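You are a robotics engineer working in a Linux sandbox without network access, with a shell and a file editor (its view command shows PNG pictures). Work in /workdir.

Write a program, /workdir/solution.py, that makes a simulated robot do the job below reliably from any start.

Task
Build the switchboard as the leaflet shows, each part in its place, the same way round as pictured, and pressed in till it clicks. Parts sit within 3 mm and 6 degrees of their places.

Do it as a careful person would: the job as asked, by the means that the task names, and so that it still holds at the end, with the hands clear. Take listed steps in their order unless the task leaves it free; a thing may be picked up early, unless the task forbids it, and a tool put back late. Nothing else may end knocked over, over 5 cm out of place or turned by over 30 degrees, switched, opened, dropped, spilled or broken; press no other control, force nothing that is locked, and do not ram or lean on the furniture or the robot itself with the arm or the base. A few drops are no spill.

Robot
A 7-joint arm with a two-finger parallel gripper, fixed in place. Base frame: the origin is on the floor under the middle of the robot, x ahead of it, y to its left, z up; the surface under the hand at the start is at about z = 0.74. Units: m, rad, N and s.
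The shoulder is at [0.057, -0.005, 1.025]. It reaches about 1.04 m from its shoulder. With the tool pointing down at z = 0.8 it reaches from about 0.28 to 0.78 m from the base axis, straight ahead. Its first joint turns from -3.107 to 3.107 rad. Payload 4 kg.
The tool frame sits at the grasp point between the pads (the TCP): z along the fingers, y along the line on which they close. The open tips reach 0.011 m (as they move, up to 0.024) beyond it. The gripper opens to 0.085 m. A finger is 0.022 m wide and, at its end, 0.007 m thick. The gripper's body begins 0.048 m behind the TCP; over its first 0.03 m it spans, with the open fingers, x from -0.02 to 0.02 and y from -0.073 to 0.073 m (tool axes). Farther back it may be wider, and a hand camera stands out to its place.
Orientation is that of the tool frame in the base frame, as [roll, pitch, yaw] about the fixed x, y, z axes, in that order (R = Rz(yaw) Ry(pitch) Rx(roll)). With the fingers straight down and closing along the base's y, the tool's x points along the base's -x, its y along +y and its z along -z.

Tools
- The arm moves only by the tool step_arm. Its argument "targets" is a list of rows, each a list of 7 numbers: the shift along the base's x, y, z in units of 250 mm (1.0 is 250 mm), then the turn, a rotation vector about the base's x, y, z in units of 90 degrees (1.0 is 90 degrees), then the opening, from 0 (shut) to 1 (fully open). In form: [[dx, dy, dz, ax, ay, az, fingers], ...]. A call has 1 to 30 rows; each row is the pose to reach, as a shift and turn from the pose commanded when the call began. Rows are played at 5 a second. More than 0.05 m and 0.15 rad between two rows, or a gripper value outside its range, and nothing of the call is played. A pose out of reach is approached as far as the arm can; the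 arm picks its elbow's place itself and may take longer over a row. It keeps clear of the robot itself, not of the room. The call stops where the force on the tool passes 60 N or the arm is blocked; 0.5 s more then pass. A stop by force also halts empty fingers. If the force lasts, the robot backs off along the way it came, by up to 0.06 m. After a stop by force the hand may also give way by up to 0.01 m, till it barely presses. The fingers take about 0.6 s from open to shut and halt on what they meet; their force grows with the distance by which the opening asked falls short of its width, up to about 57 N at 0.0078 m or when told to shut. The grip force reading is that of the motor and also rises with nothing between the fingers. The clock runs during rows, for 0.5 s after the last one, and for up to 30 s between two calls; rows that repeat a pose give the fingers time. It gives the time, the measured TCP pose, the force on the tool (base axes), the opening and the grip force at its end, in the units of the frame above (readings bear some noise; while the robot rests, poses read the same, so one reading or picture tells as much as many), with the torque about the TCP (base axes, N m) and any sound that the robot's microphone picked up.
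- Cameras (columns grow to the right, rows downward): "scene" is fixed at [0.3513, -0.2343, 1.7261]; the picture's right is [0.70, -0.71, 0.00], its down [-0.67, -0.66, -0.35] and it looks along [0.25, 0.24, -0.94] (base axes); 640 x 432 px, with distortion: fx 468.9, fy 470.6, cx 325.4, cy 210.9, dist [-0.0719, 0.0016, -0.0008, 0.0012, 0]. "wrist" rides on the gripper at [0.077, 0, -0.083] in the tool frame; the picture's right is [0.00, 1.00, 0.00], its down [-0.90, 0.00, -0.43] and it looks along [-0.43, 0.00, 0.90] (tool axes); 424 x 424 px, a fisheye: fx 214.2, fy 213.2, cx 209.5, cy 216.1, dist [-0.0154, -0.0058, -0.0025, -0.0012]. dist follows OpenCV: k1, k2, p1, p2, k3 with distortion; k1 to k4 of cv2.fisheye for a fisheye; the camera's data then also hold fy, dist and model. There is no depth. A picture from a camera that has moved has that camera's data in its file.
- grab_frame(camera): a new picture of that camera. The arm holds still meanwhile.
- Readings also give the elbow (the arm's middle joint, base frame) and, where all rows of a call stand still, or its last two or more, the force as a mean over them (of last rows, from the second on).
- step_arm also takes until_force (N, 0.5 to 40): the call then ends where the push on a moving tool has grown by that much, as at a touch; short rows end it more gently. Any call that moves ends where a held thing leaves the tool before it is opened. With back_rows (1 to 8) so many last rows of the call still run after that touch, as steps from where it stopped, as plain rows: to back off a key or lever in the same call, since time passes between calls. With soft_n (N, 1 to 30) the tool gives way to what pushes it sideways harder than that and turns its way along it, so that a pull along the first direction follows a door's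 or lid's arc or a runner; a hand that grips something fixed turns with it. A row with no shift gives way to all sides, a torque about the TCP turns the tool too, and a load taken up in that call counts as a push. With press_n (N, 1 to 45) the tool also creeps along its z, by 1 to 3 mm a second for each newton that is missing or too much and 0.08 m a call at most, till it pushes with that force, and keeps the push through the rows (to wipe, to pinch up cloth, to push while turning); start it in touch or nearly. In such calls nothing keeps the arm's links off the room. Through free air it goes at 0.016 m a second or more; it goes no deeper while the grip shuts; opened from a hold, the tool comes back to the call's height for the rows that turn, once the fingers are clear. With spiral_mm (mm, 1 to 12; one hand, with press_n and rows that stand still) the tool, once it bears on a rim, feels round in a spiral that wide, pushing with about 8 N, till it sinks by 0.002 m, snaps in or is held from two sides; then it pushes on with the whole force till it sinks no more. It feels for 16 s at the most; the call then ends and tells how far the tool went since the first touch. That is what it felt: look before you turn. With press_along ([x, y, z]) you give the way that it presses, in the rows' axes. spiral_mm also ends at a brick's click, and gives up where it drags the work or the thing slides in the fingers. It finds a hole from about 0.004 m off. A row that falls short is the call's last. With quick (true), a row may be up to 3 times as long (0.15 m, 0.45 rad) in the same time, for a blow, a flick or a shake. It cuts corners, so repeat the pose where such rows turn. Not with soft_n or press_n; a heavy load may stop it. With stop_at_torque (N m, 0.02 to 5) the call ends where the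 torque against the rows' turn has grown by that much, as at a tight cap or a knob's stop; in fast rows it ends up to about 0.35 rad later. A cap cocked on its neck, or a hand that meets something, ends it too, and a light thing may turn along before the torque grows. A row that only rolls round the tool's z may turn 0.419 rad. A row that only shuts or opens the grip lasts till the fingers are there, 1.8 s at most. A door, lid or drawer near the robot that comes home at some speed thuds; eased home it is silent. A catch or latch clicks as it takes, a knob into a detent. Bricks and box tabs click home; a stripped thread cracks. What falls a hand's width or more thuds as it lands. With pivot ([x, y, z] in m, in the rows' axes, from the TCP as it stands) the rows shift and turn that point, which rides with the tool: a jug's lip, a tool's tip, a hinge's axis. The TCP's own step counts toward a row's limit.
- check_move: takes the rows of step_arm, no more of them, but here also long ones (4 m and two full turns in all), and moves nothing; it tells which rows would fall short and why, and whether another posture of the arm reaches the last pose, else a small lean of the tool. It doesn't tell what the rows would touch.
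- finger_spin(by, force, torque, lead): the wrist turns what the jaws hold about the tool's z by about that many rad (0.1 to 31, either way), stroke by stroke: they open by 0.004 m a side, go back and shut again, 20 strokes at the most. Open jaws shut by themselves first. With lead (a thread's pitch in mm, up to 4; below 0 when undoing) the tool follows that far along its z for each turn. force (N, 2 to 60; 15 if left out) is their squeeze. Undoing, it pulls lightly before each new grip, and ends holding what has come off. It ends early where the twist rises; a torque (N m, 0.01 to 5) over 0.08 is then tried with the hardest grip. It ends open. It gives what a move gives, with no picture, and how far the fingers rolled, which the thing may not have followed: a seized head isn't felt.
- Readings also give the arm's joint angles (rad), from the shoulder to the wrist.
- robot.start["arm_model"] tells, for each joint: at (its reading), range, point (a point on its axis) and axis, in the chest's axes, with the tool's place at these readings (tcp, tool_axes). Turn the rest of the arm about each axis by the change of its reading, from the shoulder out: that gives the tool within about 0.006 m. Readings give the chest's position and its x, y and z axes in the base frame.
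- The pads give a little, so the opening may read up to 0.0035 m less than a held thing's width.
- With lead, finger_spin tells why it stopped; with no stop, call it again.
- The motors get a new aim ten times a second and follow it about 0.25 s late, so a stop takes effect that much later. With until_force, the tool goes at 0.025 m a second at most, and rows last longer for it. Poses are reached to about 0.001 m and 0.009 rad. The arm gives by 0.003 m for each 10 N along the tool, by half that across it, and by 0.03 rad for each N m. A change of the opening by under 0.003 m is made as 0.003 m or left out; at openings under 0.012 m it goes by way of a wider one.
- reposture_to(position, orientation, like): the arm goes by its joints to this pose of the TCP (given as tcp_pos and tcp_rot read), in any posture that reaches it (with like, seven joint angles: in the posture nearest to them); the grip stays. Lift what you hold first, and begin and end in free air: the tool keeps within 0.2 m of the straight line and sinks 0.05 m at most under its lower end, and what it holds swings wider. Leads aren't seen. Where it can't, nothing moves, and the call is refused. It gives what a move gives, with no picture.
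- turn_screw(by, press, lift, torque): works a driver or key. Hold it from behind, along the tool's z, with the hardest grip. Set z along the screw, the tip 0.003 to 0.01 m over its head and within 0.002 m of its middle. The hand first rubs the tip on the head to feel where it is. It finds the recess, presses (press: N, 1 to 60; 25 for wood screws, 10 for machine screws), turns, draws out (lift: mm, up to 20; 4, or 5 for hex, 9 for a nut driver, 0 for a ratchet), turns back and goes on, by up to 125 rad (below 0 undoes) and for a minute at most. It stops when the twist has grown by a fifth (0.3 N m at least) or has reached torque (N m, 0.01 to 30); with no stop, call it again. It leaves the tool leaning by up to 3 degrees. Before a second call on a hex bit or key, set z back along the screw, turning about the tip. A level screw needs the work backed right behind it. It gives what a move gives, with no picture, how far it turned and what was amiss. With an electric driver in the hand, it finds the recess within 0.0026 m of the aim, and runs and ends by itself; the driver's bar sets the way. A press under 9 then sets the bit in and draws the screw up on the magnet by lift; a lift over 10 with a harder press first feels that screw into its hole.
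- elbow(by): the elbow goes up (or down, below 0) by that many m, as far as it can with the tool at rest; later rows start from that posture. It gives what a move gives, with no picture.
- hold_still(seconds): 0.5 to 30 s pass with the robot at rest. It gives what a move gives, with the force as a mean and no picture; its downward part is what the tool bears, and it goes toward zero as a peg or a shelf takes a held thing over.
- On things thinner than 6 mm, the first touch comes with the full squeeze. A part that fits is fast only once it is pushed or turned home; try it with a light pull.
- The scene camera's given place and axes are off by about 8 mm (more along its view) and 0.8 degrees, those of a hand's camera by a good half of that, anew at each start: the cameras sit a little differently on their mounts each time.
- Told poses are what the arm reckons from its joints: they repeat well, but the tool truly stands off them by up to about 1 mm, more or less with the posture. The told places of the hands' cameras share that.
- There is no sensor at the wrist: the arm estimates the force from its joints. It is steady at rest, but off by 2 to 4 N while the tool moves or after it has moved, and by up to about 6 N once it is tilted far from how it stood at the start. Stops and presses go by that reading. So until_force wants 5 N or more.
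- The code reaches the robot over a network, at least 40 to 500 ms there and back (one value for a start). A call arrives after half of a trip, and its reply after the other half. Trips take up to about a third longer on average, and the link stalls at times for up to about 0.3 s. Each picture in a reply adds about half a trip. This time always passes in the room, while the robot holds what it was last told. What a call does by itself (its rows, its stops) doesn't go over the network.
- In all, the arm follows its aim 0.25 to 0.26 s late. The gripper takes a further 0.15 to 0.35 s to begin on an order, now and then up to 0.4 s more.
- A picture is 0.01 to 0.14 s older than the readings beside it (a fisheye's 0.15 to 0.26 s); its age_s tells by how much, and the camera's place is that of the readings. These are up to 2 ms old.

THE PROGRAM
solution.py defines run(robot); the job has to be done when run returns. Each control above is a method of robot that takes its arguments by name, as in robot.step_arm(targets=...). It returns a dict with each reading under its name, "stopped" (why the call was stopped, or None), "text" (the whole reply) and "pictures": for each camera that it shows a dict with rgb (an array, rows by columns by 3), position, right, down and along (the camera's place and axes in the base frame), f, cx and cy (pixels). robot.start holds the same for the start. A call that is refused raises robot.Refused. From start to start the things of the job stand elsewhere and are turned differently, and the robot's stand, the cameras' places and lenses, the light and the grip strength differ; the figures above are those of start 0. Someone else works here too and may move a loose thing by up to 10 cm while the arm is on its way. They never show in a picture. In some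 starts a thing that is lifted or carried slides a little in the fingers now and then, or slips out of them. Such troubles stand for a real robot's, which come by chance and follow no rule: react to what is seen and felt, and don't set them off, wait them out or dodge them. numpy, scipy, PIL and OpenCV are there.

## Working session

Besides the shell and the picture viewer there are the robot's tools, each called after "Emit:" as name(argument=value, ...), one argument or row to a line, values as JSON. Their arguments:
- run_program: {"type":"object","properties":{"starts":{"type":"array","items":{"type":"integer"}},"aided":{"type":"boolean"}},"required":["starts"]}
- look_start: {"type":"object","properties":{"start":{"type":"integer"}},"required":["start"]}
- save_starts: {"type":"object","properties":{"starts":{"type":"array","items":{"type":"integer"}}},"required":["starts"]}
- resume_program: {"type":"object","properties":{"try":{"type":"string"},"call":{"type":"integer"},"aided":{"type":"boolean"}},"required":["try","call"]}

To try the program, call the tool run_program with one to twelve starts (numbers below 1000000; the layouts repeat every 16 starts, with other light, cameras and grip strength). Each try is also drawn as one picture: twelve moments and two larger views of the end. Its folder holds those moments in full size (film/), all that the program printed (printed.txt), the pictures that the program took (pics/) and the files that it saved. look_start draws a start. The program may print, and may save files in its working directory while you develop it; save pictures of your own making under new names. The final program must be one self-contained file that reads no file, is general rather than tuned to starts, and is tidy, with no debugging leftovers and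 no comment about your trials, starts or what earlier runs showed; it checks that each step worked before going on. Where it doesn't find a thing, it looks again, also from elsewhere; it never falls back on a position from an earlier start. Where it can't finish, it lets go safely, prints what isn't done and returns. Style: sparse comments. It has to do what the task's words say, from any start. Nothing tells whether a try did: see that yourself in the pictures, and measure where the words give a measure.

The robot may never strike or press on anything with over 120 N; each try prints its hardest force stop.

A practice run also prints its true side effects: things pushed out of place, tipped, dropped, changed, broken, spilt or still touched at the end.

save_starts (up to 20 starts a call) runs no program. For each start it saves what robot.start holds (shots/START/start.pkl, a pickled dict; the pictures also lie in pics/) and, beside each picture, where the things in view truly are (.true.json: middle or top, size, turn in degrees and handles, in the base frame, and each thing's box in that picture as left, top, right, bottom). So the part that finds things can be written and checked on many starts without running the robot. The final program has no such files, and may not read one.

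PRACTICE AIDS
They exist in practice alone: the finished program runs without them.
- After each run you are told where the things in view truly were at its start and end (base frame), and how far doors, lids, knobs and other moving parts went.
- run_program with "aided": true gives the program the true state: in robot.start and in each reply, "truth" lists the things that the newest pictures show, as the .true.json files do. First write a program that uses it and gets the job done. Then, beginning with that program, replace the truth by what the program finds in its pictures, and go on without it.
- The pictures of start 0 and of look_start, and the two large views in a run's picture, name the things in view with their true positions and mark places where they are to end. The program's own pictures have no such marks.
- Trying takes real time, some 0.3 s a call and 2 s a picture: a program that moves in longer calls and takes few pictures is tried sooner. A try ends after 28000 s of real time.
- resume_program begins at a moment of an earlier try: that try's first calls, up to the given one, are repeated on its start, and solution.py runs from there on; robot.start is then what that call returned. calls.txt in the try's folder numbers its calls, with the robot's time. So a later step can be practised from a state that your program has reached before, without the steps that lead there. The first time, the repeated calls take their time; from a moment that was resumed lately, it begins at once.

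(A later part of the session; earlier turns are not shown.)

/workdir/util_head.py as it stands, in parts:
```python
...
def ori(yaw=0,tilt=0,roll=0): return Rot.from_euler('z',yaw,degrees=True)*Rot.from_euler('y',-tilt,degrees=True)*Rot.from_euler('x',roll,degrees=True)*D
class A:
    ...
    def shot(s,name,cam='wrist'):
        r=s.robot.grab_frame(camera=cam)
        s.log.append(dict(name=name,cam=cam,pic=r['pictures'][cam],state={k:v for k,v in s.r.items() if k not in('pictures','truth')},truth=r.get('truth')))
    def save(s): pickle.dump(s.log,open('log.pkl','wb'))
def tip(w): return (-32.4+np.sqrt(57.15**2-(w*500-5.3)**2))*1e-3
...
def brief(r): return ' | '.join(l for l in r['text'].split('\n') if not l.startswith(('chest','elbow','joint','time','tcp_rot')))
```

View /workdir/runs/006_start0/film.png

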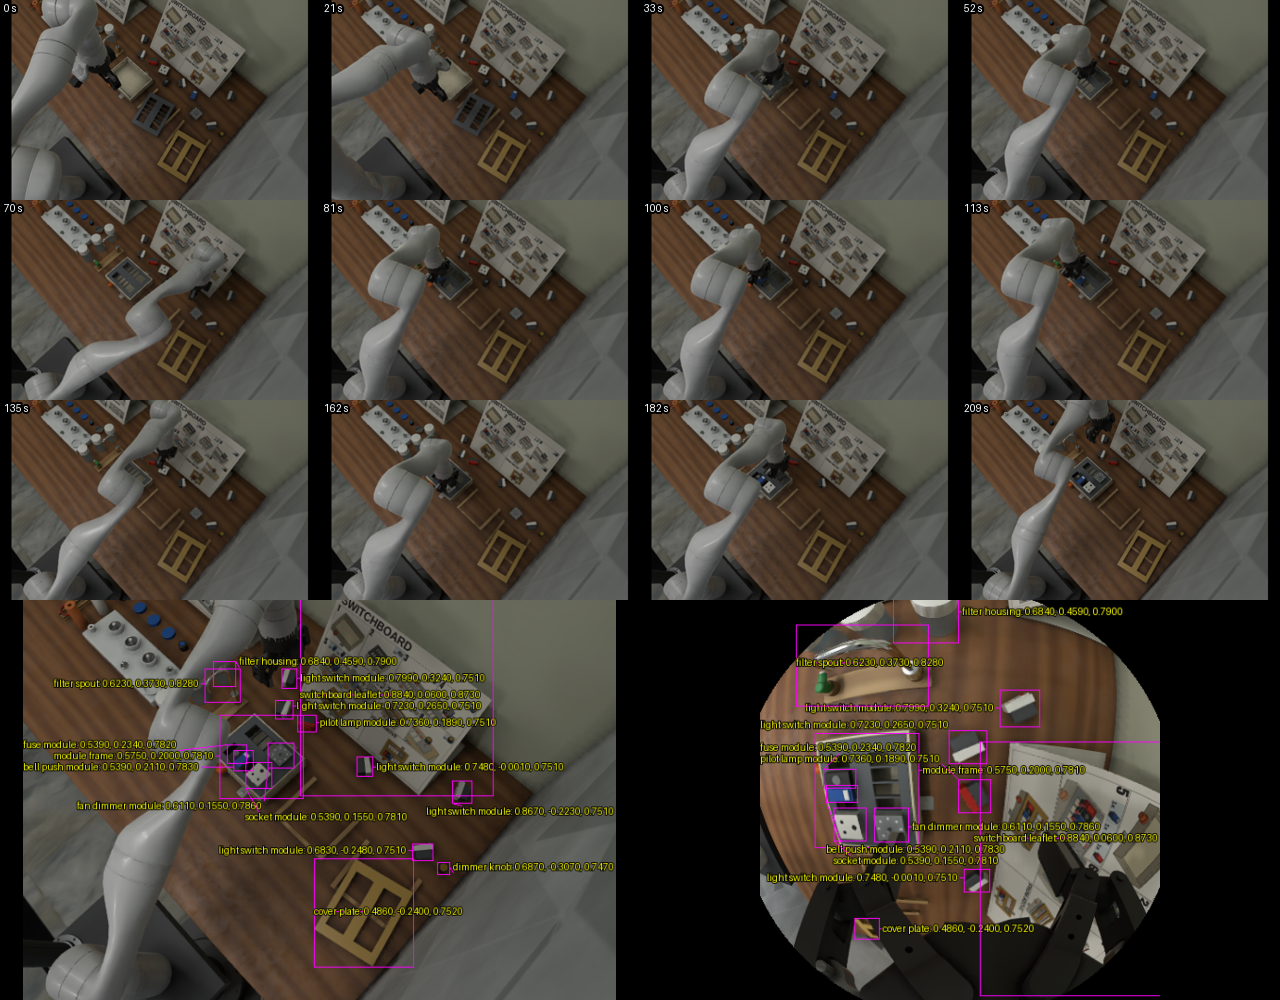

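```bash
cd /workdir && grep "^PRESS 1" runs/006_start0/printed.txt | cut -c1-200 | head -4; cat > t1.py <<'EOF'
import pickle,cv2,numpy as np
L=pickle.load(open('runs/006_start0/log.pkl','rb'))
ims=[]
for l in L:
    if l['name'] in('mgrip','mover'):
        ims.append(cv2.resize(l['pic']['rgb'][190:330,130:290,::-1],None,fx=2.6,fy=2.6,interpolation=cv2.INTER_CUBIC))
        print(l['name'],[ (t['name'],t['middle']) for t in l['truth'] if abs(t['middle'][2]-0.75)>0.02] if l['truth'] and 'middle' in l['truth'][0] else l['truth'][:1])
im=np.vstack([np.hstack(ims[0::2]),np.hstack(ims[1::2])])
cv2.imwrite('v/a.png',np.clip((im/255.)**0.7*290,0,255).astype(np.uint8))
EOF
python t1.py | cut -c1-400
```

```text
PRESS 10 tcp_pos: [0.5396, 0.211, 0.8279] | wrist_force: [-5.0, -3.3, 9.6] | mean force: [-4.35, -3.2, 8.04] | torque: [0.1, -0.31, 0.11] | grip_width: 0.0445 | grasp_force: 56.3
PRESS 15 tcp_pos: [0.5396, 0.211, 0.8209] | wrist_force: [-5.6, -3.7, 15.5] | mean force: [-4.72, -3.24, 11.56] | torque: [0.11, -0.18, 0.14] | grip_width: 0.0445 | grasp_force: 57.0
PRESS 10 tcp_pos: [0.5395, 0.2335, 0.8171] | wrist_force: [-3.7, -6.6, 8.8] | mean force: [-3.82, -6.14, 7.0] | torque: [0.12, -0.04, 0.1] | grip_width: 0.0445 | grasp_force: 56.3
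PRESS 15 tcp_pos: [0.5393, 0.2334, 0.8163] | wrist_force: [-5.6, -7.3, 14.4] | mean force: [-5.63, -7.26, 14.05] | torque: [0.04, -0.05, 0.13] | grip_width: 0.0445 | grasp_force: 57.3
mgrip [{'name': 'module frame', 'centre': [0.575, 0.2, 0.781], 'size': [0.175, 0.141, 0.008], 'yaw': -90.0, 'tilt': 0, 'foot_top_z': [0.777, 0.785]}]
mover [{'name': 'module frame', 'centre': [0.575, 0.2, 0.781], 'size': [0.175, 0.141, 0.008], 'yaw': -90.0, 'tilt': 0, 'foot_top_z': [0.777, 0.785]}]
mgrip [{'name': 'module frame', 'centre': [0.575, 0.2, 0.781], 'size': [0.175, 0.141, 0.008], 'yaw': -90.0, 'tilt': 0, 'foot_top_z': [0.777, 0.785]}]
mover [{'name': 'module frame', 'centre': [0.575, 0.2, 0.781], 'size': [0.175, 0.141, 0.008], 'yaw': -90.0, 'tilt': 0, 'foot_top_z': [0.777, 0.785]}]
mgrip [{'name': 'module frame', 'centre': [0.575, 0.2, 0.781], 'size': [0.175, 0.141, 0.008], 'yaw': -90.0, 'tilt': 0, 'foot_top_z': [0.777, 0.785]}]
mover [{'name': 'module frame', 'centre': [0.575, 0.2, 0.781], 'size': [0.175, 0.141, 0.008], 'yaw': -90.0, 'tilt': 0, 'foot_top_z': [0.777, 0.785]}]
mgrip [{'name': 'module frame', 'centre': [0.575, 0.2, 0.781], 'size': [0.175, 0.141, 0.008], 'yaw': -90.0, 'tilt': 0, 'foot_top_z': [0.777, 0.785]}]
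mover [{'name': 'module frame', 'centre': [0.575, 0.2, 0.781], 'size': [0.175, 0.141, 0.008], 'yaw': -90.0, 'tilt': 0, 'foot_top_z': [0.777, 0.785]}]
```

View /workdir/v/a.png

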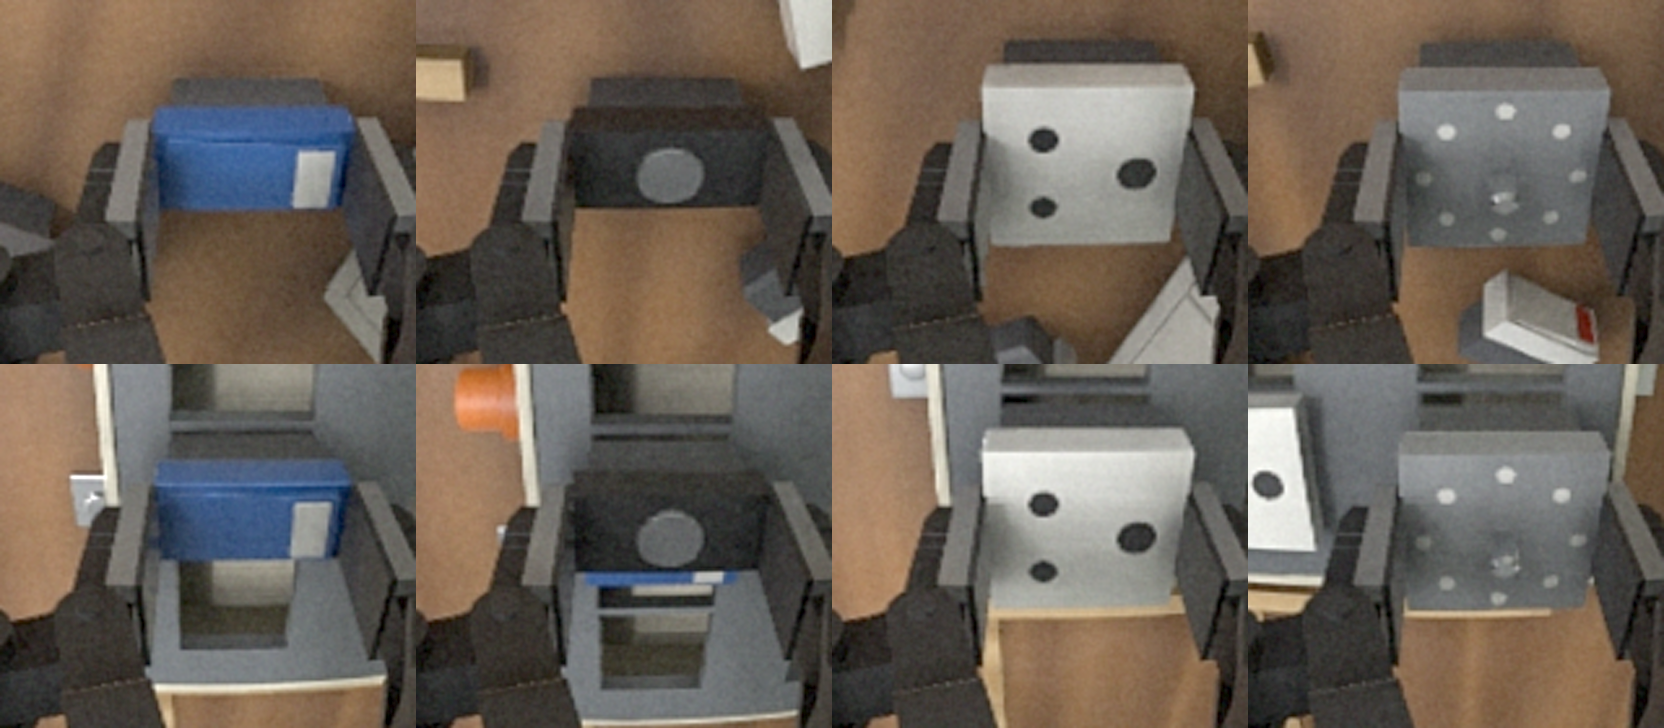

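```bash
cd /workdir && tail -3 runs/006_start0/calls.txt; cp util_head.py solution.py && cat >> solution.py <<'EOF'

def run(robot):
    a=A(robot); a.r=robot.hold_still(seconds=0.5)
    G=lambda w:w/0.0855
    def press(n,rows=8,**kw):
        a.r=robot.step_arm(targets=[[0,0,0,0,0,0,a.g]]*rows,press_n=n,**kw); print('PRESS',n,brief(a.r))
    def down(z,f=8):
        a.go([a.p[0],a.p[1],z],until_force=f,quiet=True); print('DOWN',brief(a.r))
    def grip(g):
        a.g=g; a.r=robot.step_arm(targets=[[0,0,0,0,0,0,g]]*2); print('GRIP',brief(a.r))
    def relax():
        for i in range(8):
            z=a.p[2]; a.r=robot.step_arm(targets=[[0,0,0.006/0.25,0,0,0,a.g]]*2)
            if a.p[2]-z>0.002 or a.r['wrist_force'][2]<4: break
    def go(p,R=None,g=None,**kw): a.go(p,R,g,quiet=True,**kw); (a.r['stopped'] and print('STOP',a.r['stopped']))
    B=np.array([0.5752,0.2,0])
    U=lambda h:np.array([np.cos(np.radians(h)),np.sin(np.radians(h)),0])
    # flip of the switch at heading 317
    for (x,y,h),t1,spot in [((0.7351,0.010,317),0,(0.40,0.12)),((0.723,0.265,293),15,(0.40,0.22))]:
        c=np.array([x,y,0.751])+U(h)*(0.026 if t1==0 else 0.0085)
        go([0.6,0.1,0.95],ori(-120),G(0.058)); 
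        R=ori(h+180,t1); z=R.apply([0,0,1]); d=(0.0095-0.011*np.sin(np.radians(t1)))/np.cos(np.radians(t1))
        p=c+z*(d-tip(0.044))
        go(p-z*0.1,R); go(p-z*0.03,R); a.shot('pre'); go(p,R,until_force=10); print(brief(a.r)); grip(0); a.shot('g')
        go(p+[0,0,0.08],R,v=0.02); go([0.65,0.05,0.86],ori(180,t1)); go([0.45,0.05,0.86],ori(180,t1))
        R2=ori(100,t1-85) ; z2=R2.apply([0,0,1]); p2=np.array([*spot,0.766])+z2*(d-tip(0.044))
        go([0.42,0.05,0.86],ori(100,0)); 
        print(robot.check_move(targets=[list((p2-a.p)/0.25)+list((R2*a.R.inv()).as_rotvec()/(np.pi/2))+[0]])['text'])
        if t1==0:
            R2=ori(100,0); p2=np.array([*spot,0.751])+np.array([0,0,-1])*(d-tip(0.044))
        go(p2+[0,0,0.05],R2); a.shot('pp'); go(p2+[0,0,0.005],R2); down(p2[2]-0.003,6); print(p2); grip(G(0.058)); a.shot('rel'); go(a.p+[0,0,0.08]); a.shot('rel')
        go([0.42,0.05,0.9],ori(160,0))
    # cover
    Rc=Rot.from_rotvec([-0.0315,-0.0677,0.2147])
    Rt=Rc*ori(180); c=np.array([0.4852,-0.2401,0.7568])+Rc.apply([-0.045,0,tip(0.026)-0.004])
    go([0.5,-0.1,0.88],ori(180),G(0.04)); go(c+Rc.apply([0,0,0.03]),Rt); a.shot('cpre'); go(c,Rt,until_force=10); print(brief(a.r)); grip(0); a.shot('cgrip')
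    go(c+[0,0,0.07],Rt,v=0.02); go(a.p+[0,0.1,0],ori(192),v=0.02); a.shot('cheld'); t=B+[0,-0.045,0]
    if a.r['grip_width']>0.02: go(t+[0,0,0.85],ori(-90),v=0.02)
    if a.r['grip_width']>0.02:
        go(t+[0,0,0.834],ori(-90)); a.shot('cover'); down(0.805); a.shot('cdown'); grip(G(0.032)); go(t+[0,0,0.86],ori(-90)); a.shot('cin')
        go(B+[0,0,0.835],ori(-90),0); down(0.81)
        if a.r['stopped']:
          for n in (15,20,25,30,35,40,45):
            press(n)
            if 'heard' in a.r['text']: break
        relax(); go(B+[0,0,0.87],ori(-90),1); a.shot('cin')
    # knob
    k=np.array([0.687,-0.307,0.74+0.005+tip(0.024)])
    go([0.6,-0.2,0.88],ori(170),G(0.04)); go(k+[0,0,0.05],ori(170)); a.shot('kpre'); go(k,ori(170),until_force=10); grip(0); a.shot('kgrip')
    go(k+[0,0,0.09],v=0.02); t=B+[0.036,-0.045,0]
    if a.r['grip_width']>0.015: go(t+[0,0,0.86],ori(-90))
    if a.r['grip_width']>0.015:
        go(t+[0,0,0.84],ori(-90)); a.shot('kover'); down(0.815); a.shot('kdown')
        for n in (8,12,16,20,25,30,35):
            press(n)
            if 'heard' in a.r['text']: break
        a.shot('kpress'); relax(); grip(G(0.04)); go(t+[0,0,0.87],ori(-90),1); a.shot('kin')
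    go([0.5,0.1,0.9],ori(-90)); a.shot('end'); a.shot('end','scene')
    a.save()
EOF
```

```text
127 203.9 s grab_frame
128 208.1 s step_arm
129 208.3 s grab_frame
```

```bash
cd /workdir && python - <<'EOF'
s=open('solution.py').read()
s=s.replace("((0.723,0.265,293),15,(0.40,0.22))","((0.40,0.12,280),35,(0.40,0.20))").replace("U(h)*(0.026 if t1==0 else 0.0085)","U(h)*(0.026 if t1==0 else 0.0)")
s=s.replace("go([0.6,0.1,0.95],ori(-120),G(0.058)); ","go([0.5,0.1,0.95],ori(180),G(0.058)); ")
s=s.replace("go([0.65,0.05,0.86],ori(180,t1)); go([0.45,0.05,0.86],ori(180,t1))","t1==0 and go([0.65,0.05,0.86],ori(180,t1)); go([0.45,0.05,0.86],ori(120,t1))")
open('solution.py','w').write(s)
EOF
```

```text
(no output)
```

Emit:
resume_program(
  try="006_start0",
  call=129,
  aided=true,
)

```text
start 0: the program ran to its end; ended at 332 s after 82 calls; force stops 0; side effects: none; picture: runs/007_start0/film.png
truly, at the start (base frame, m): module frame middle [0.534, -0.011, 0.754], turned -165.0 degrees; light switch module middle [0.723, 0.265, 0.751], turned 113.0 degrees; light switch module middle [0.799, 0.324, 0.751], turned -60.0 degrees; light switch module middle [0.748, -0.001, 0.751], turned 137.0 degrees; light switch module middle [0.683, -0.248, 0.751], turned -131.0 degrees; fan dimmer module middle [0.673, -0.157, 0.761], turned -93.0 degrees; pilot lamp module middle [0.736, 0.189, 0.751], turned 31.0 degrees; fuse module middle [0.693, 0.056, 0.757], turned -88.0 degrees; bell push module middle [0.736, -0.088, 0.757], turned -72.0 degrees; light switch module middle [0.867, -0.223, 0.751], turned -71.0 degrees; socket module middle [0.732, 0.111, 0.756], turned -71.0 degrees; dimmer knob middle [0.687, -0.307, 0.747], turned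 -91.0 degrees; cover plate middle [0.486, -0.24, 0.752], turned 12.0 degrees; plate rest middle [0.572, -0.01, 0.745], turned -90.0 degrees; inlet elbow middle [0.517, 0.382, 0.77], turned -90.0 degrees
truly, at the end (base frame, m): module frame middle [0.575, 0.2, 0.781], turned -90.0 degrees; light switch module middle [0.723, 0.265, 0.751], turned 113.0 degrees; light switch module middle [0.799, 0.324, 0.751], turned -60.0 degrees; light switch module middle [0.677, 0.027, 0.751], turned 136.0 degrees; light switch module middle [0.683, -0.248, 0.751], turned -131.0 degrees; fan dimmer module middle [0.611, 0.155, 0.786], turned -90.0 degrees; pilot lamp module middle [0.736, 0.189, 0.751], turned 31.0 degrees; fuse module middle [0.539, 0.234, 0.788], turned -90.0 degrees; bell push module middle [0.539, 0.211, 0.783], turned -90.0 degrees; light switch module middle [0.867, -0.223, 0.751], turned -71.0 degrees; socket module middle [0.539, 0.155, 0.781], turned -90.0 degrees; dimmer knob middle [0.687, -0.307, 0.747], turned -91.0 degrees; cover plate middle [0.575, 0.2, 0.789], turned 90.0 degrees; plate rest middle [0.572, -0.01, 0.745], turned -90.0 degrees; fitting stand middle [0.585, 0.373, 0.752], turned -90.0 degrees; filter spout middle [0.623, 0.373, 0.828], turned -90.0 degrees
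]
GRIP tcp_pos: [0.3976, 0.2134, 0.775] | wrist_force: [0.4, -3.8, -3.5] | mean force: [0.22, -3.75, -3.65] | torque: [-0.16, -0.03, 0.1] | grip_width: 0.0574 | grasp_force: 0.2
tcp_pos: [0.4397, -0.2488, 0.7737] | wrist_force: [1.5, -2.2, -1.4] | torque: [0.31, -0.01, 0.06] | grip_width: 0.0403 | grasp_force: 0.0
GRIP tcp_pos: [0.4398, -0.2488, 0.7742] | wrist_force: [-0.1, -0.8, -1.5] | mean force: [-0.02, -1.33, -1.38] | torque: [0.06, -0.17, 0.06] | grip_width: 0.0258 | grasp_force: 56.8
DOWN tcp_pos: [0.5751, 0.1545, 0.8207] | wrist_force: [-1.3, -2.1, 0.7] | torque: [0.16, -0.21, 0.04] | grip_width: 0.0258 | grasp_force: 56.8 | stopped in row 1: the force on the tool changed by as much as was asked; the commanded pose now lies on the row's line, as far along as the tool got
GRIP tcp_pos: [0.5751, 0.1545, 0.8206] | wrist_force: [-0.6, -1.9, 0.3] | mean force: [-0.63, -2.1, 0.05] | torque: [0.2, -0.25, 0.03] | grip_width: 0.0319 | grasp_force: 0.1
DOWN tcp_pos: [0.5755, 0.1998, 0.8182] | wrist_force: [-0.7, -1.7, 1.8] | torque: [0.15, -0.03, 0.06] | grip_width: 0.0 | grasp_force: 46.5 | stopped in row 1: the force on the tool changed by as much as was asked; the commanded pose now lies on the row's line, as far along as the tool got
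PRESS 15 tcp_pos: [0.5757, 0.2001, 0.818] | wrist_force: [-4.4, -3.3, 14.6] | mean force: [-4.03, -3.07, 13.29] | torque: [0.07, 0.08, 0.05] | grip_width: 0.0 | grasp_force: 46.8
PRESS 20 tcp_pos: [0.5757, 0.2002, 0.8179] | wrist_force: [-6.7, -4.1, 20.9] | mean force: [-6.09, -3.98, 19.6] | torque: [0.02, 0.12, 0.0] | grip_width: 0.0 | grasp_force: 46.9
PRESS 25 tcp_pos: [0.5758, 0.2002, 0.8178] | wrist_force: [-8.1, -4.8, 25.9] | mean force: [-7.71, -4.72, 24.6] | torque: [-0.01, 0.2, -0.02] | grip_width: 0.0 | grasp_force: 46.4
PRESS 30 tcp_pos: [0.5758, 0.2002, 0.8177] | wrist_force: [-9.8, -5.5, 30.6] | mean force: [-9.39, -5.46, 29.53] | torque: [-0.02, 0.23, -0.04] | grip_width: 0.0 | grasp_force: 46.8
PRESS 35 tcp_pos: [0.5752, 0.2001, 0.8167] | wrist_force: [-12.7, -6.3, 34.7] | mean force: [-12.4, -6.16, 33.71] | torque: [-0.07, 0.12, -0.02] | grip_width: 0.0 | grasp_force: 47.2 | heard: snap
STOP stopped in row 1: the force on the tool changed by as much as was asked; the commanded pose now lies on the row's line, as far along as the tool got
GRIP tcp_pos: [0.6906, -0.2962, 0.8185] | wrist_force: [1.6, -1.5, 1.4] | mean force: [1.59, -0.9, 1.28] | torque: [0.24, 0.24, -0.01] | grip_width: 0.0 | grasp_force: 39.9
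```

```bash
cd /workdir && cut -c1-300 runs/007_start0/printed.txt | head -40; cat runs/007_start0/calls.txt | tail -86 | head -30 | tr '\n' ';'
```

```text
tcp_pos: [0.7533, -0.0078, 0.7635] | wrist_force: [0.1, -1.6, 1.5] | torque: [0.11, -0.06, -0.01] | grip_width: 0.0581 | grasp_force: 0.0
GRIP tcp_pos: [0.7533, -0.0078, 0.7639] | wrist_force: [-0.9, -1.1, 0.9] | mean force: [-0.66, -1.38, 1.15] | torque: [0.03, -0.2, -0.05] | grip_width: 0.0 | grasp_force: 44.9
every row is in reach
DOWN tcp_pos: [0.4, 0.1194, 0.7637] | wrist_force: [-1.3, -1.3, 1.3] | torque: [0.14, -0.23, 0.07] | grip_width: 0.0 | grasp_force: 44.3 | stopped in row 1: the force on the tool changed by as much as was asked; the commanded pose now lies on the row's line, as far along as the tool got
[0.4        0.12       0.76375558]
GRIP tcp_pos: [0.4003, 0.1195, 0.7639] | wrist_force: [-0.7, -1.3, -1.2] | mean force: [-0.79, -1.31, -0.43] | torque: [0.11, -0.14, 0.03] | grip_width: 0.0585 | grasp_force: 0.1
tcp_pos: [0.4014, 0.1095, 0.7662] | wrist_force: [-1.8, -1.6, 0.6] | torque: [0.19, -0.38, -0.01] | grip_width: 0.0585 | grasp_force: 0.0
GRIP tcp_pos: [0.4014, 0.1094, 0.7661] | wrist_force: [-1.6, -1.9, 0.6] | mean force: [-1.75, -1.8, 0.65] | torque: [0.23, -0.35, 0.01] | grip_width: 0.0 | grasp_force: 44.3
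every row is in reach
DOWN tcp_pos: [0.3974, 0.2137, 0.775] | wrist_force: [-0.1, -4.6, -3.7] | torque: [-0.11, -0.06, 0.2] | grip_width: 0.0 | grasp_force: 43.9
[0.39755764 0.21385128 0.77780191]
GRIP tcp_pos: [0.3976, 0.2134, 0.775] | wrist_force: [0.4, -3.8, -3.5] | mean force: [0.22, -3.75, -3.65] | torque: [-0.16, -0.03, 0.1] | grip_width: 0.0574 | grasp_force: 0.2
tcp_pos: [0.4397, -0.2488, 0.7737] | wrist_force: [1.5, -2.2, -1.4] | torque: [0.31, -0.01, 0.06] | grip_width: 0.0403 | grasp_force: 0.0
GRIP tcp_pos: [0.4398, -0.2488, 0.7742] | wrist_force: [-0.1, -0.8, -1.5] | mean force: [-0.02, -1.33, -1.38] | torque: [0.06, -0.17, 0.06] | grip_width: 0.0258 | grasp_force: 56.8
DOWN tcp_pos: [0.5751, 0.1545, 0.8207] | wrist_force: [-1.3, -2.1, 0.7] | torque: [0.16, -0.21, 0.04] | grip_width: 0.0258 | grasp_force: 56.8 | stopped in row 1: the force on the tool changed by as much as was asked; the commanded pose now lies on the row's line, as far along as the tool got
GRIP tcp_pos: [0.5751, 0.1545, 0.8206] | wrist_force: [-0.6, -1.9, 0.3] | mean force: [-0.63, -2.1, 0.05] | torque: [0.2, -0.25, 0.03] | grip_width: 0.0319 | grasp_force: 0.1
DOWN tcp_pos: [0.5755, 0.1998, 0.8182] | wrist_force: [-0.7, -1.7, 1.8] | torque: [0.15, -0.03, 0.06] | grip_width: 0.0 | grasp_force: 46.5 | stopped in row 1: the force on the tool changed by as much as was asked; the commanded pose now lies on the row's line, as far along as the tool got
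PRESS 15 tcp_pos: [0.5757, 0.2001, 0.818] | wrist_force: [-4.4, -3.3, 14.6] | mean force: [-4.03, -3.07, 13.29] | torque: [0.07, 0.08, 0.05] | grip_width: 0.0 | grasp_force: 46.8
PRESS 20 tcp_pos: [0.5757, 0.2002, 0.8179] | wrist_force: [-6.7, -4.1, 20.9] | mean force: [-6.09, -3.98, 19.6] | torque: [0.02, 0.12, 0.0] | grip_width: 0.0 | grasp_force: 46.9
PRESS 25 tcp_pos: [0.5758, 0.2002, 0.8178] | wrist_force: [-8.1, -4.8, 25.9] | mean force: [-7.71, -4.72, 24.6] | torque: [-0.01, 0.2, -0.02] | grip_width: 0.0 | grasp_force: 46.4
PRESS 30 tcp_pos: [0.5758, 0.2002, 0.8177] | wrist_force: [-9.8, -5.5, 30.6] | mean force: [-9.39, -5.46, 29.53] | torque: [-0.02, 0.23, -0.04] | grip_width: 0.0 | grasp_force: 46.8
PRESS 35 tcp_pos: [0.5752, 0.2001, 0.8167] | wrist_force: [-12.7, -6.3, 34.7] | mean force: [-12.4, -6.16, 33.71] | torque: [-0.07, 0.12, -0.02] | grip_width: 0.0 | grasp_force: 47.2 | heard: snap
STOP stopped in row 1: the force on the tool changed by as much as was asked; the commanded pose now lies on the row's line, as far along as the tool got
GRIP tcp_pos: [0.6906, -0.2962, 0.8185] | wrist_force: [1.6, -1.5, 1.4] | mean force: [1.59, -0.9, 1.28] | torque: [0.24, 0.24, -0.01] | grip_width: 0.0 | grasp_force: 39.9
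126 204.6 s step_arm;127 204.8 s grab_frame;128 208.8 s step_arm;129 209.1 s grab_frame;130 210.5 s hold_still;131 214.3 s step_arm;132 216.9 s step_arm;133 218.3 s step_arm;134 218.6 s grab_frame;135 220.7 s step_arm;136 222.7 s step_arm;137 222.9 s grab_frame;138 224.8 s step_arm;139 227.0 s step_arm;140 229.7 s step_arm;141 231.3 s step_arm;142 231.6 s check_move;143 233.1 s step_arm;144 233.4 s grab_frame;145 234.9 s step_arm;146 236.2 s step_arm;147 238.0 s step_arm;148 238.2 s grab_frame;149 239.7 s step_arm;150 240.0 s grab_frame;151 242.9 s step_arm;152 244.5 s step_arm;153 247.8 s step_arm;154 249.2 s step_arm;155 249.5 s grab_frame;
```

View /workdir/runs/007_start0/film.png

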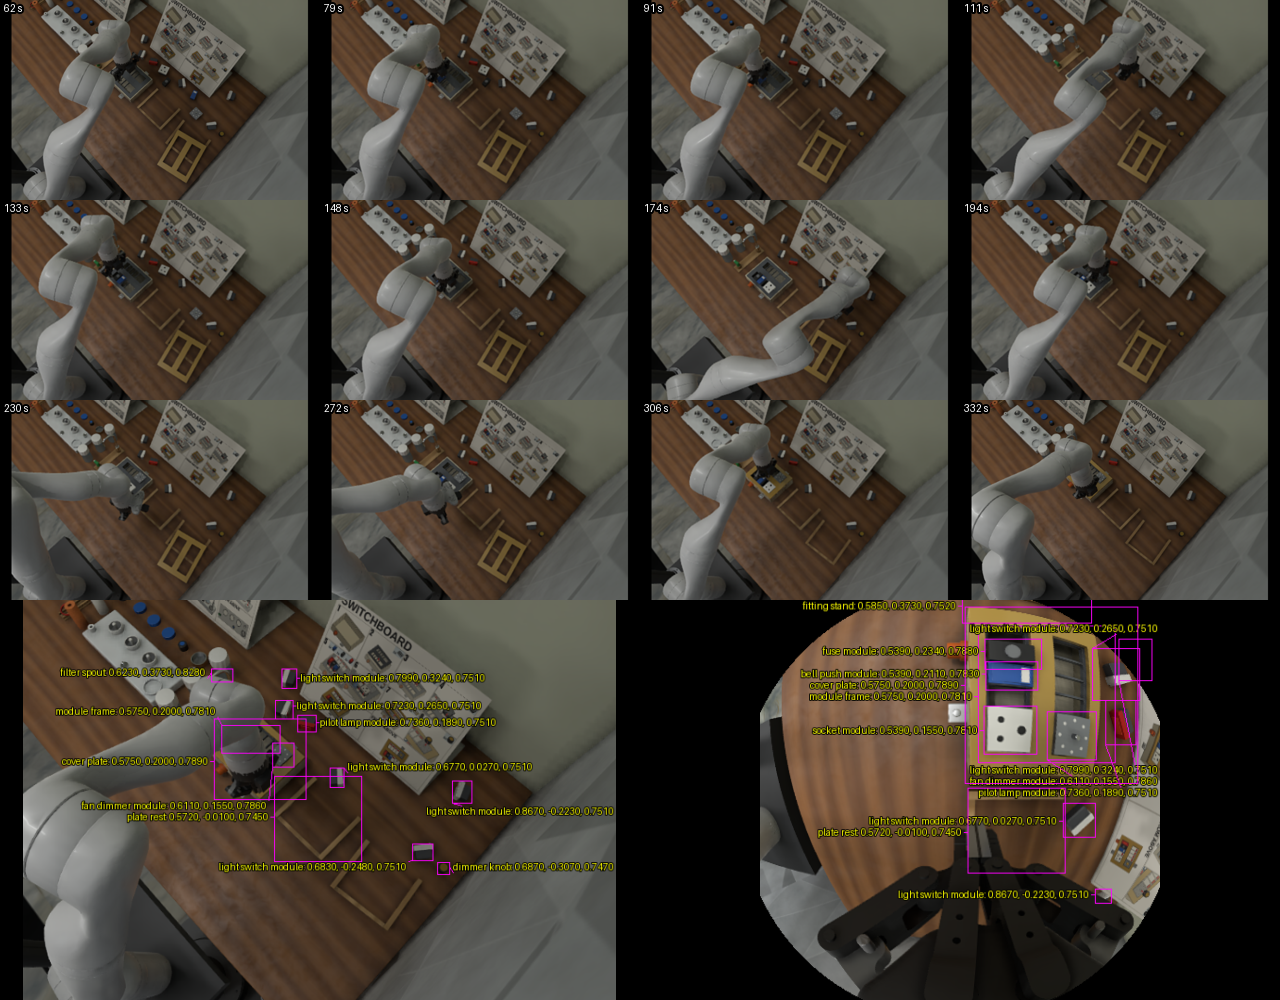

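```bash
cd /workdir && cat > t1.py <<'EOF'
import pickle,cv2,numpy as np
L=pickle.load(open('runs/007_start0/log.pkl','rb'))
for l in L[:3]:
    print(l['name'],l['state']['tcp_pos'],[ (t['name'][:6],t['centre']) for t in l['truth'] if 'switch' in t['name'] and abs(t['centre'][1])<0.1])
EOF
python t1.py; cp util_head.py solution.py && cat >> solution.py <<'EOF'

def run(robot):
    a=A(robot); a.r=robot.hold_still(seconds=0.5)
    G=lambda w:w/0.0855
    def press(n,rows=8,**kw):
        a.r=robot.step_arm(targets=[[0,0,0,0,0,0,a.g]]*rows,press_n=n,**kw); print('PRESS',n,brief(a.r))
    def down(z,f=8):
        a.go([a.p[0],a.p[1],z],until_force=f,quiet=True); print('DOWN',brief(a.r))
    def grip(g):
        a.g=g; a.r=robot.step_arm(targets=[[0,0,0,0,0,0,g]]*2); print('GRIP',brief(a.r))
    def relax():
        for i in range(8):
            z=a.p[2]; a.r=robot.step_arm(targets=[[0,0,0.006/0.25,0,0,0,a.g]]*2)
            if a.p[2]-z>0.002 or a.r['wrist_force'][2]<4: break
    def go(p,R=None,g=None,**kw): a.go(p,R,g,quiet=True,**kw); (a.r['stopped'] and print('STOP',a.r['stopped']))
    B=np.array([0.5752,0.2,0])
    U=lambda h:np.array([np.cos(np.radians(h)),np.sin(np.radians(h)),0])
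    def find(name,near):
        a.shot('find'); T=[t for t in a.log[-1]['truth'] if name in t['name']]
        t=min(T,key=lambda t:np.linalg.norm(np.array(t['centre'][:2])-near)); print(t); return t
    # knob
    go([0.6,-0.15,0.92],ori(-100),G(0.04)); t=find('knob',[0.7,-0.3]); R=ori(-90,15)
    k=np.array([*t['centre'][:2],0.7475])+R.apply([0,0,1])*(0.003-tip(0.024))
    go(k-R.apply([0,0,0.06]),R); a.shot('kpre'); go(k,R,until_force=10); grip(0); a.shot('kgrip')
    go(k+[0,0.03,0.09],v=0.02); off=k-[*t['centre'][:2],0.74]; t=B+[0.036,-0.045,0]+off
    if a.r['grip_width']>0.015: go(t+[0,0,0.84],R)
    if a.r['grip_width']>0.015:
        go(t+[0,0,0.812],R); a.shot('kover'); down(t[2]+0.79); a.shot('kdown'); print('knob bottom',a.p[2]-off[2])
        for n in (8,12,16,20,25,30,35):
            press(n,press_along=[0,0,-1]); print('knob bottom',a.p[2]-off[2])
            if 'heard' in a.r['text']: break
        a.shot('kpress'); relax(); grip(G(0.04)); go(t+[0,0,0.87],ori(-90),1); a.shot('kin')
    go([0.6,0.05,0.92],ori(180),G(0.058)); t=find('light switch',[0.677,0.027])
    for it,(t1,spot) in enumerate([(0,(0.40,0.12)),(35,(0.40,0.20))]):
        if it: go([0.45,0.05,0.92],ori(120),G(0.058)); t=find('light switch',[0.4,0.12])
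        h=t['yaw']+180
        if np.cos(np.radians(h-300))<0: h-=180
        c=np.array([*t['centre'][:2],0.751])+U(h)*0.0085
        R=ori(h+180,t1); z=R.apply([0,0,1]); d=(0.0095-0.011*np.sin(np.radians(t1)))/np.cos(np.radians(t1))
        p=c+z*(d-tip(0.044))
        go(p-z*0.1,R); go(p-z*0.03,R); a.shot('pre'); go(p,R,until_force=10); print(brief(a.r)); grip(0); a.shot('g')
        go(p+[0,0,0.08],R,v=0.02); go([0.45,0.05,0.86],ori(120,t1))
        R2=ori(100,t1-85) ; z2=R2.apply([0,0,1]); p2=np.array([*spot,0.766])+z2*(d-tip(0.044))
        go([0.42,0.05,0.86],ori(100,0)); 
        if t1==0:
            R2=ori(100,0); p2=np.array([*spot,0.751])+np.array([0,0,-1])*(d-tip(0.044))
        go(p2+[0,0,0.05],R2); a.shot('pp'); go(p2+[0,0,0.005],R2); down(p2[2]-0.003,6); print(p2); grip(G(0.058)); a.shot('rel'); go(a.p+[0,0,0.08]); a.shot('rel')
    go([0.42,0.15,0.9],ori(110,0)); t=find('light switch',[0.4,0.2])
    a.save()
EOF
tail -1 runs/007_start0/calls.txt
```

```text
pre [0.7545, -0.0073, 0.794] [('light ', [0.677, 0.027, 0.751]), ('switch', [0.884, 0.06, 0.873])]
g [0.7533, -0.0078, 0.7639] [('light ', [0.677, 0.027, 0.751]), ('switch', [0.884, 0.06, 0.873])]
pp [0.4, 0.1199, 0.8137] [('light ', [0.677, 0.027, 0.751])]
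211 332.1 s grab_frame
```

Emit:
resume_program(
  try="007_start0",
  call=211,
  aided=true,
)

```text
start 0: the program ran to its end; ended at 434 s after 69 calls; force stops 0; side effects: none; picture: runs/008_start0/film.png
truly, at the start (base frame, m): module frame middle [0.534, -0.011, 0.754], turned -165.0 degrees; light switch module middle [0.723, 0.265, 0.751], turned 113.0 degrees; light switch module middle [0.799, 0.324, 0.751], turned -60.0 degrees; light switch module middle [0.748, -0.001, 0.751], turned 137.0 degrees; light switch module middle [0.683, -0.248, 0.751], turned -131.0 degrees; fan dimmer module middle [0.673, -0.157, 0.761], turned -93.0 degrees; pilot lamp module middle [0.736, 0.189, 0.751], turned 31.0 degrees; fuse module middle [0.693, 0.056, 0.757], turned -88.0 degrees; bell push module middle [0.736, -0.088, 0.757], turned -72.0 degrees; light switch module middle [0.867, -0.223, 0.751], turned -71.0 degrees; socket module middle [0.732, 0.111, 0.756], turned -71.0 degrees; dimmer knob middle [0.687, -0.307, 0.747], turned -91.0 degrees; cover plate middle [0.486, -0.24, 0.752], turned 12.0 degrees; plate rest middle [0.572, -0.01, 0.745], turned -90.0 degrees; inlet elbow middle [0.517, 0.382, 0.77], turned -90.0 degrees
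truly, at the end (base frame, m): module frame middle [0.575, 0.2, 0.781], turned -90.0 degrees; light switch module middle [0.723, 0.265, 0.751], turned 113.0 degrees; light switch module middle [0.799, 0.324, 0.751], turned -60.0 degrees; light switch module middle [0.4, 0.2, 0.758], turned 100.0 degrees; light switch module middle [0.683, -0.248, 0.751], turned -131.0 degrees; fan dimmer module middle [0.611, 0.155, 0.786], turned -90.0 degrees; pilot lamp module middle [0.736, 0.189, 0.751], turned 31.0 degrees; fuse module middle [0.539, 0.234, 0.789], turned -90.0 degrees; bell push module middle [0.539, 0.211, 0.783], turned -90.0 degrees; light switch module middle [0.867, -0.223, 0.751], turned -71.0 degrees; socket module middle [0.539, 0.155, 0.781], turned -90.0 degrees; dimmer knob middle [0.611, 0.155, 0.806], turned -89.0 degrees; cover plate middle [0.575, 0.2, 0.789], turned 90.0 degrees; plate rest middle [0.572, -0.01, 0.745], turned -90.0 degrees; inlet elbow middle [0.517, 0.382, 0.77], turned -90.0 degrees; fitting stand middle [0.585, 0.373, 0.752], turned -90.0 degrees
ttom 0.8054717819642518
PRESS 35 tcp_pos: [0.6119, 0.1612, 0.8328] | wrist_force: [-11.7, -4.6, 34.8] | mean force: [-11.39, -4.49, 33.92] | torque: [0.1, 0.31, -0.09] | grip_width: 0.0239 | grasp_force: 56.9
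knob bottom 0.8046717819642518
GRIP tcp_pos: [0.6119, 0.16, 0.8348] | wrist_force: [2.0, -2.1, -0.1] | mean force: [1.79, -2.06, -0.06] | torque: [0.16, 0.28, -0.21] | grip_width: 0.0395 | grasp_force: 0.0
{'name': 'light switch module', 'centre': [0.677, 0.027, 0.751], 'size': [0.022, 0.044, 0.035], 'yaw': 136.0, 'tilt': 85, 'foot_top_z': [0.738, 0.763]}
tcp_pos: [0.6832, 0.0208, 0.7633] | wrist_force: [-1.6, -1.3, 0.3] | torque: [0.16, -0.23, 0.02] | grip_width: 0.0585 | grasp_force: 0.1
GRIP tcp_pos: [0.683, 0.0208, 0.7636] | wrist_force: [-1.4, -1.2, 0.4] | mean force: [-1.63, -1.16, 0.34] | torque: [0.15, -0.2, 0.04] | grip_width: 0.0445 | grasp_force: 57.1
DOWN tcp_pos: [0.4002, 0.12, 0.7638] | wrist_force: [0.4, -1.2, -1.4] | torque: [0.19, 0.05, 0.1] | grip_width: 0.0445 | grasp_force: 56.6 | stopped in row 1: the force on the tool changed by as much as was asked; the commanded pose now lies on the row's line, as far along as the tool got
[0.4        0.12       0.76375558]
GRIP tcp_pos: [0.4002, 0.12, 0.7638] | wrist_force: [0.4, -1.0, -2.0] | mean force: [0.51, -1.22, -1.78] | torque: [0.15, 0.05, 0.09] | grip_width: 0.0581 | grasp_force: 0.1
{'name': 'light switch module', 'centre': [0.399, 0.128, 0.751], 'size': [0.022, 0.044, 0.035], 'yaw': 100.0, 'tilt': 85, 'foot_top_z': [0.738, 0.763]}
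tcp_pos: [0.4027, 0.1094, 0.7661] | wrist_force: [-1.8, -2.5, 0.4] | torque: [0.26, -0.54, -0.25] | grip_width: 0.0581 | grasp_force: 0.0
GRIP tcp_pos: [0.4028, 0.1092, 0.7664] | wrist_force: [-1.8, -2.6, 0.4] | mean force: [-1.85, -2.64, 0.44] | torque: [0.27, -0.54, -0.26] | grip_width: 0.0445 | grasp_force: 56.1
DOWN tcp_pos: [0.3983, 0.2135, 0.7784] | wrist_force: [0.7, -3.6, -2.6] | torque: [-0.22, 0.07, -0.1] | grip_width: 0.0445 | grasp_force: 56.3 | stopped in row 1: the force on the tool changed by as much as was asked; the commanded pose now lies on the row's line, as far along as the tool got
[0.39755764 0.21385128 0.77780191]
GRIP tcp_pos: [0.3982, 0.2135, 0.7784] | wrist_force: [0.7, -3.6, -3.1] | mean force: [0.7, -3.67, -2.88] | torque: [-0.19, 0.09, -0.09] | grip_width: 0.0581 | grasp_force: 0.1
{'name': 'light switch module', 'centre': [0.4, 0.2, 0.758], 'size': [0.022, 0.044, 0.035], 'yaw': 100.0, 'tilt': 0, 'foot_top_z': [0.74, 0.775]}
```

```bash
cd /workdir && cut -c1-230 runs/008_start0/printed.txt | head -20; cat > t1.py <<'EOF'
import pickle,cv2,numpy as np
L=pickle.load(open('runs/008_start0/log.pkl','rb'))
ims=[]
for l in L:
    if l['name'] in('kgrip','kover','kdown','kpress','kin'):
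        ims.append(cv2.resize(l['pic']['rgb'][160:340,130:290,::-1],None,fx=2.2,fy=2.2,interpolation=cv2.INTER_CUBIC))
        print(l['name'],[t for t in l['truth'] if 'knob' in t['name']])
im=np.hstack(ims)
cv2.imwrite('v/a.png',np.clip((im/255.)**0.7*290,0,255).astype(np.uint8))
EOF
python t1.py
```

```text
{'name': 'dimmer knob', 'centre': [0.687, -0.307, 0.747], 'size': [0.024, 0.024, 0.015], 'yaw': -91.0, 'tilt': 0, 'foot_top_z': [0.74, 0.755]}
GRIP tcp_pos: [0.6866, -0.3012, 0.7681] | wrist_force: [-0.4, -2.6, -0.5] | mean force: [-0.49, -2.57, -0.54] | torque: [0.22, 0.0, 0.05] | grip_width: 0.0239 | grasp_force: 57.0
DOWN tcp_pos: [0.6116, 0.1612, 0.8332] | wrist_force: [-1.2, -2.4, 0.8] | torque: [0.31, -0.08, -0.02] | grip_width: 0.0239 | grasp_force: 57.2 | stopped in row 1: the force on the tool changed by as much as was asked; the command
knob bottom 0.8050717819642519
PRESS 8 tcp_pos: [0.6119, 0.1607, 0.8339] | wrist_force: [-3.1, -3.4, 7.5] | mean force: [-2.97, -3.34, 7.22] | torque: [0.28, -0.02, -0.02] | grip_width: 0.0239 | grasp_force: 56.6
knob bottom 0.8057717819642518
PRESS 12 tcp_pos: [0.6119, 0.1608, 0.8339] | wrist_force: [-4.5, -3.7, 12.1] | mean force: [-4.36, -3.78, 11.48] | torque: [0.23, 0.06, -0.04] | grip_width: 0.0239 | grasp_force: 56.8
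knob bottom 0.8057717819642518
PRESS 16 tcp_pos: [0.6118, 0.1608, 0.8339] | wrist_force: [-4.4, -3.3, 16.2] | mean force: [-4.89, -3.64, 15.64] | torque: [0.21, 0.1, -0.06] | grip_width: 0.0239 | grasp_force: 56.6
knob bottom 0.8057717819642518
PRESS 20 tcp_pos: [0.6118, 0.1609, 0.8338] | wrist_force: [-6.9, -4.4, 19.7] | mean force: [-6.76, -4.41, 19.26] | torque: [0.17, 0.16, -0.05] | grip_width: 0.0239 | grasp_force: 56.1
knob bottom 0.8056717819642518
PRESS 25 tcp_pos: [0.6118, 0.161, 0.8337] | wrist_force: [-8.5, -5.1, 24.5] | mean force: [-8.48, -4.53, 24.29] | torque: [0.16, 0.23, -0.07] | grip_width: 0.0239 | grasp_force: 56.7
knob bottom 0.8055717819642518
PRESS 30 tcp_pos: [0.6117, 0.161, 0.8336] | wrist_force: [-10.4, -4.1, 30.4] | mean force: [-10.02, -4.12, 29.5] | torque: [0.14, 0.25, -0.07] | grip_width: 0.0239 | grasp_force: 56.7
knob bottom 0.8054717819642518
PRESS 35 tcp_pos: [0.6119, 0.1612, 0.8328] | wrist_force: [-11.7, -4.6, 34.8] | mean force: [-11.39, -4.49, 33.92] | torque: [0.1, 0.31, -0.09] | grip_width: 0.0239 | grasp_force: 56.9
knob bottom 0.8046717819642518
GRIP tcp_pos: [0.6119, 0.16, 0.8348] | wrist_force: [2.0, -2.1, -0.1] | mean force: [1.79, -2.06, -0.06] | torque: [0.16, 0.28, -0.21] | grip_width: 0.0395 | grasp_force: 0.0
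{'name': 'light switch module', 'centre': [0.677, 0.027, 0.751], 'size': [0.022, 0.044, 0.035], 'yaw': 136.0, 'tilt': 85, 'foot_top_z': [0.738, 0.763]}
kgrip [{'name': 'dimmer knob', 'centre': [0.687, -0.307, 0.748], 'size': [0.024, 0.024, 0.015], 'yaw': -91.0, 'tilt': 0, 'foot_top_z': [0.74, 0.755]}]
kover [{'name': 'dimmer knob', 'centre': [0.611, 0.154, 0.82], 'size': [0.024, 0.024, 0.015], 'yaw': -90.0, 'tilt': 0, 'foot_top_z': [0.812, 0.827]}]
kdown [{'name': 'dimmer knob', 'centre': [0.611, 0.155, 0.813], 'size': [0.024, 0.024, 0.015], 'yaw': -90.0, 'tilt': 0, 'foot_top_z': [0.805, 0.82]}]
kpress [{'name': 'dimmer knob', 'centre': [0.612, 0.155, 0.813], 'size': [0.024, 0.024, 0.015], 'yaw': -90.0, 'tilt': 1, 'foot_top_z': [0.805, 0.82]}]
kin [{'name': 'dimmer knob', 'centre': [0.611, 0.155, 0.806], 'size': [0.024, 0.024, 0.015], 'yaw': -89.0, 'tilt': 0, 'foot_top_z': [0.799, 0.814]}]
```

View /workdir/v/a.png

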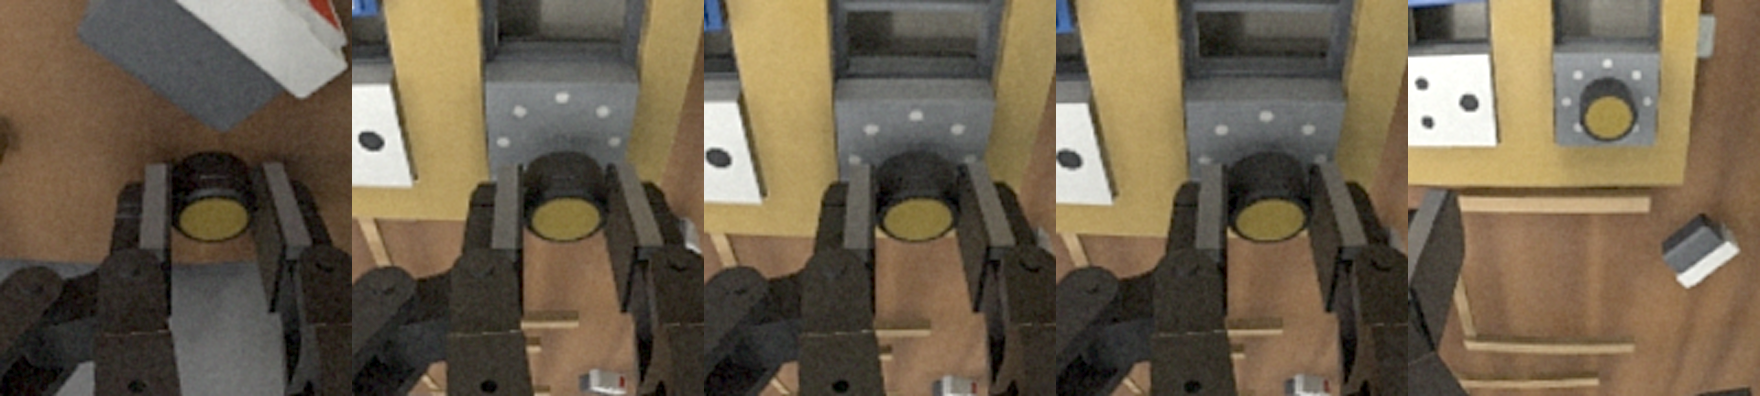

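```bash
cd /workdir && tail -1 runs/008_start0/calls.txt; python - <<'EOF'
s=open('solution.py').read()
s=s[:s.index("    # knob")]+'''
    def top(t,zlo,forces=(5,10,15,20,25,30,35,40,45)):
        go(t+[0,0,0.86],ori(-90),0); go(t+[0,0,0.845],ori(-90)); down(zlo,6)
        if a.r['stopped']:
            for n in forces:
                press(n,6)
                if 'heard' in a.r['text']: break
        relax(); go(t+[0,0,0.86],ori(-90)); a.shot('top')
    go([0.42,0.15,0.9],ori(190),G(0.058))
    zt=0.772-0.009+tip(0.044); go([0.4,0.2,0.83],ori(100)); go([0.4,0.2,zt],ori(100)); grip(0); go([0.4,0.2,0.86],ori(100),v=0.02); go([0.45,0.2,0.86],ori(190))
    t=B+[0.036,0.03375,0]
    if a.r['grip_width']>0.03:
        go(t+[0,0,0.86],ori(-90)); go(t+[0,0,zt+0.048],ori(-90)); a.shot('mover'); down(zt+0.038); find('light switch',t[:2]); grip(G(0.05)); go(t+[0,0,0.86],ori(-90)); find('light switch',t[:2])
        top(t,0.815); find('light switch',t[:2])
    top(B+[-0.036,0.03375,0],0.815); find('fuse',t[:2])
    top(B+[0.036,-0.045,0],0.83); find('knob',t[:2])
    a.save()
'''
open('solution.py','w').write(s)
EOF
```

```text
280 433.3 s grab_frame
```

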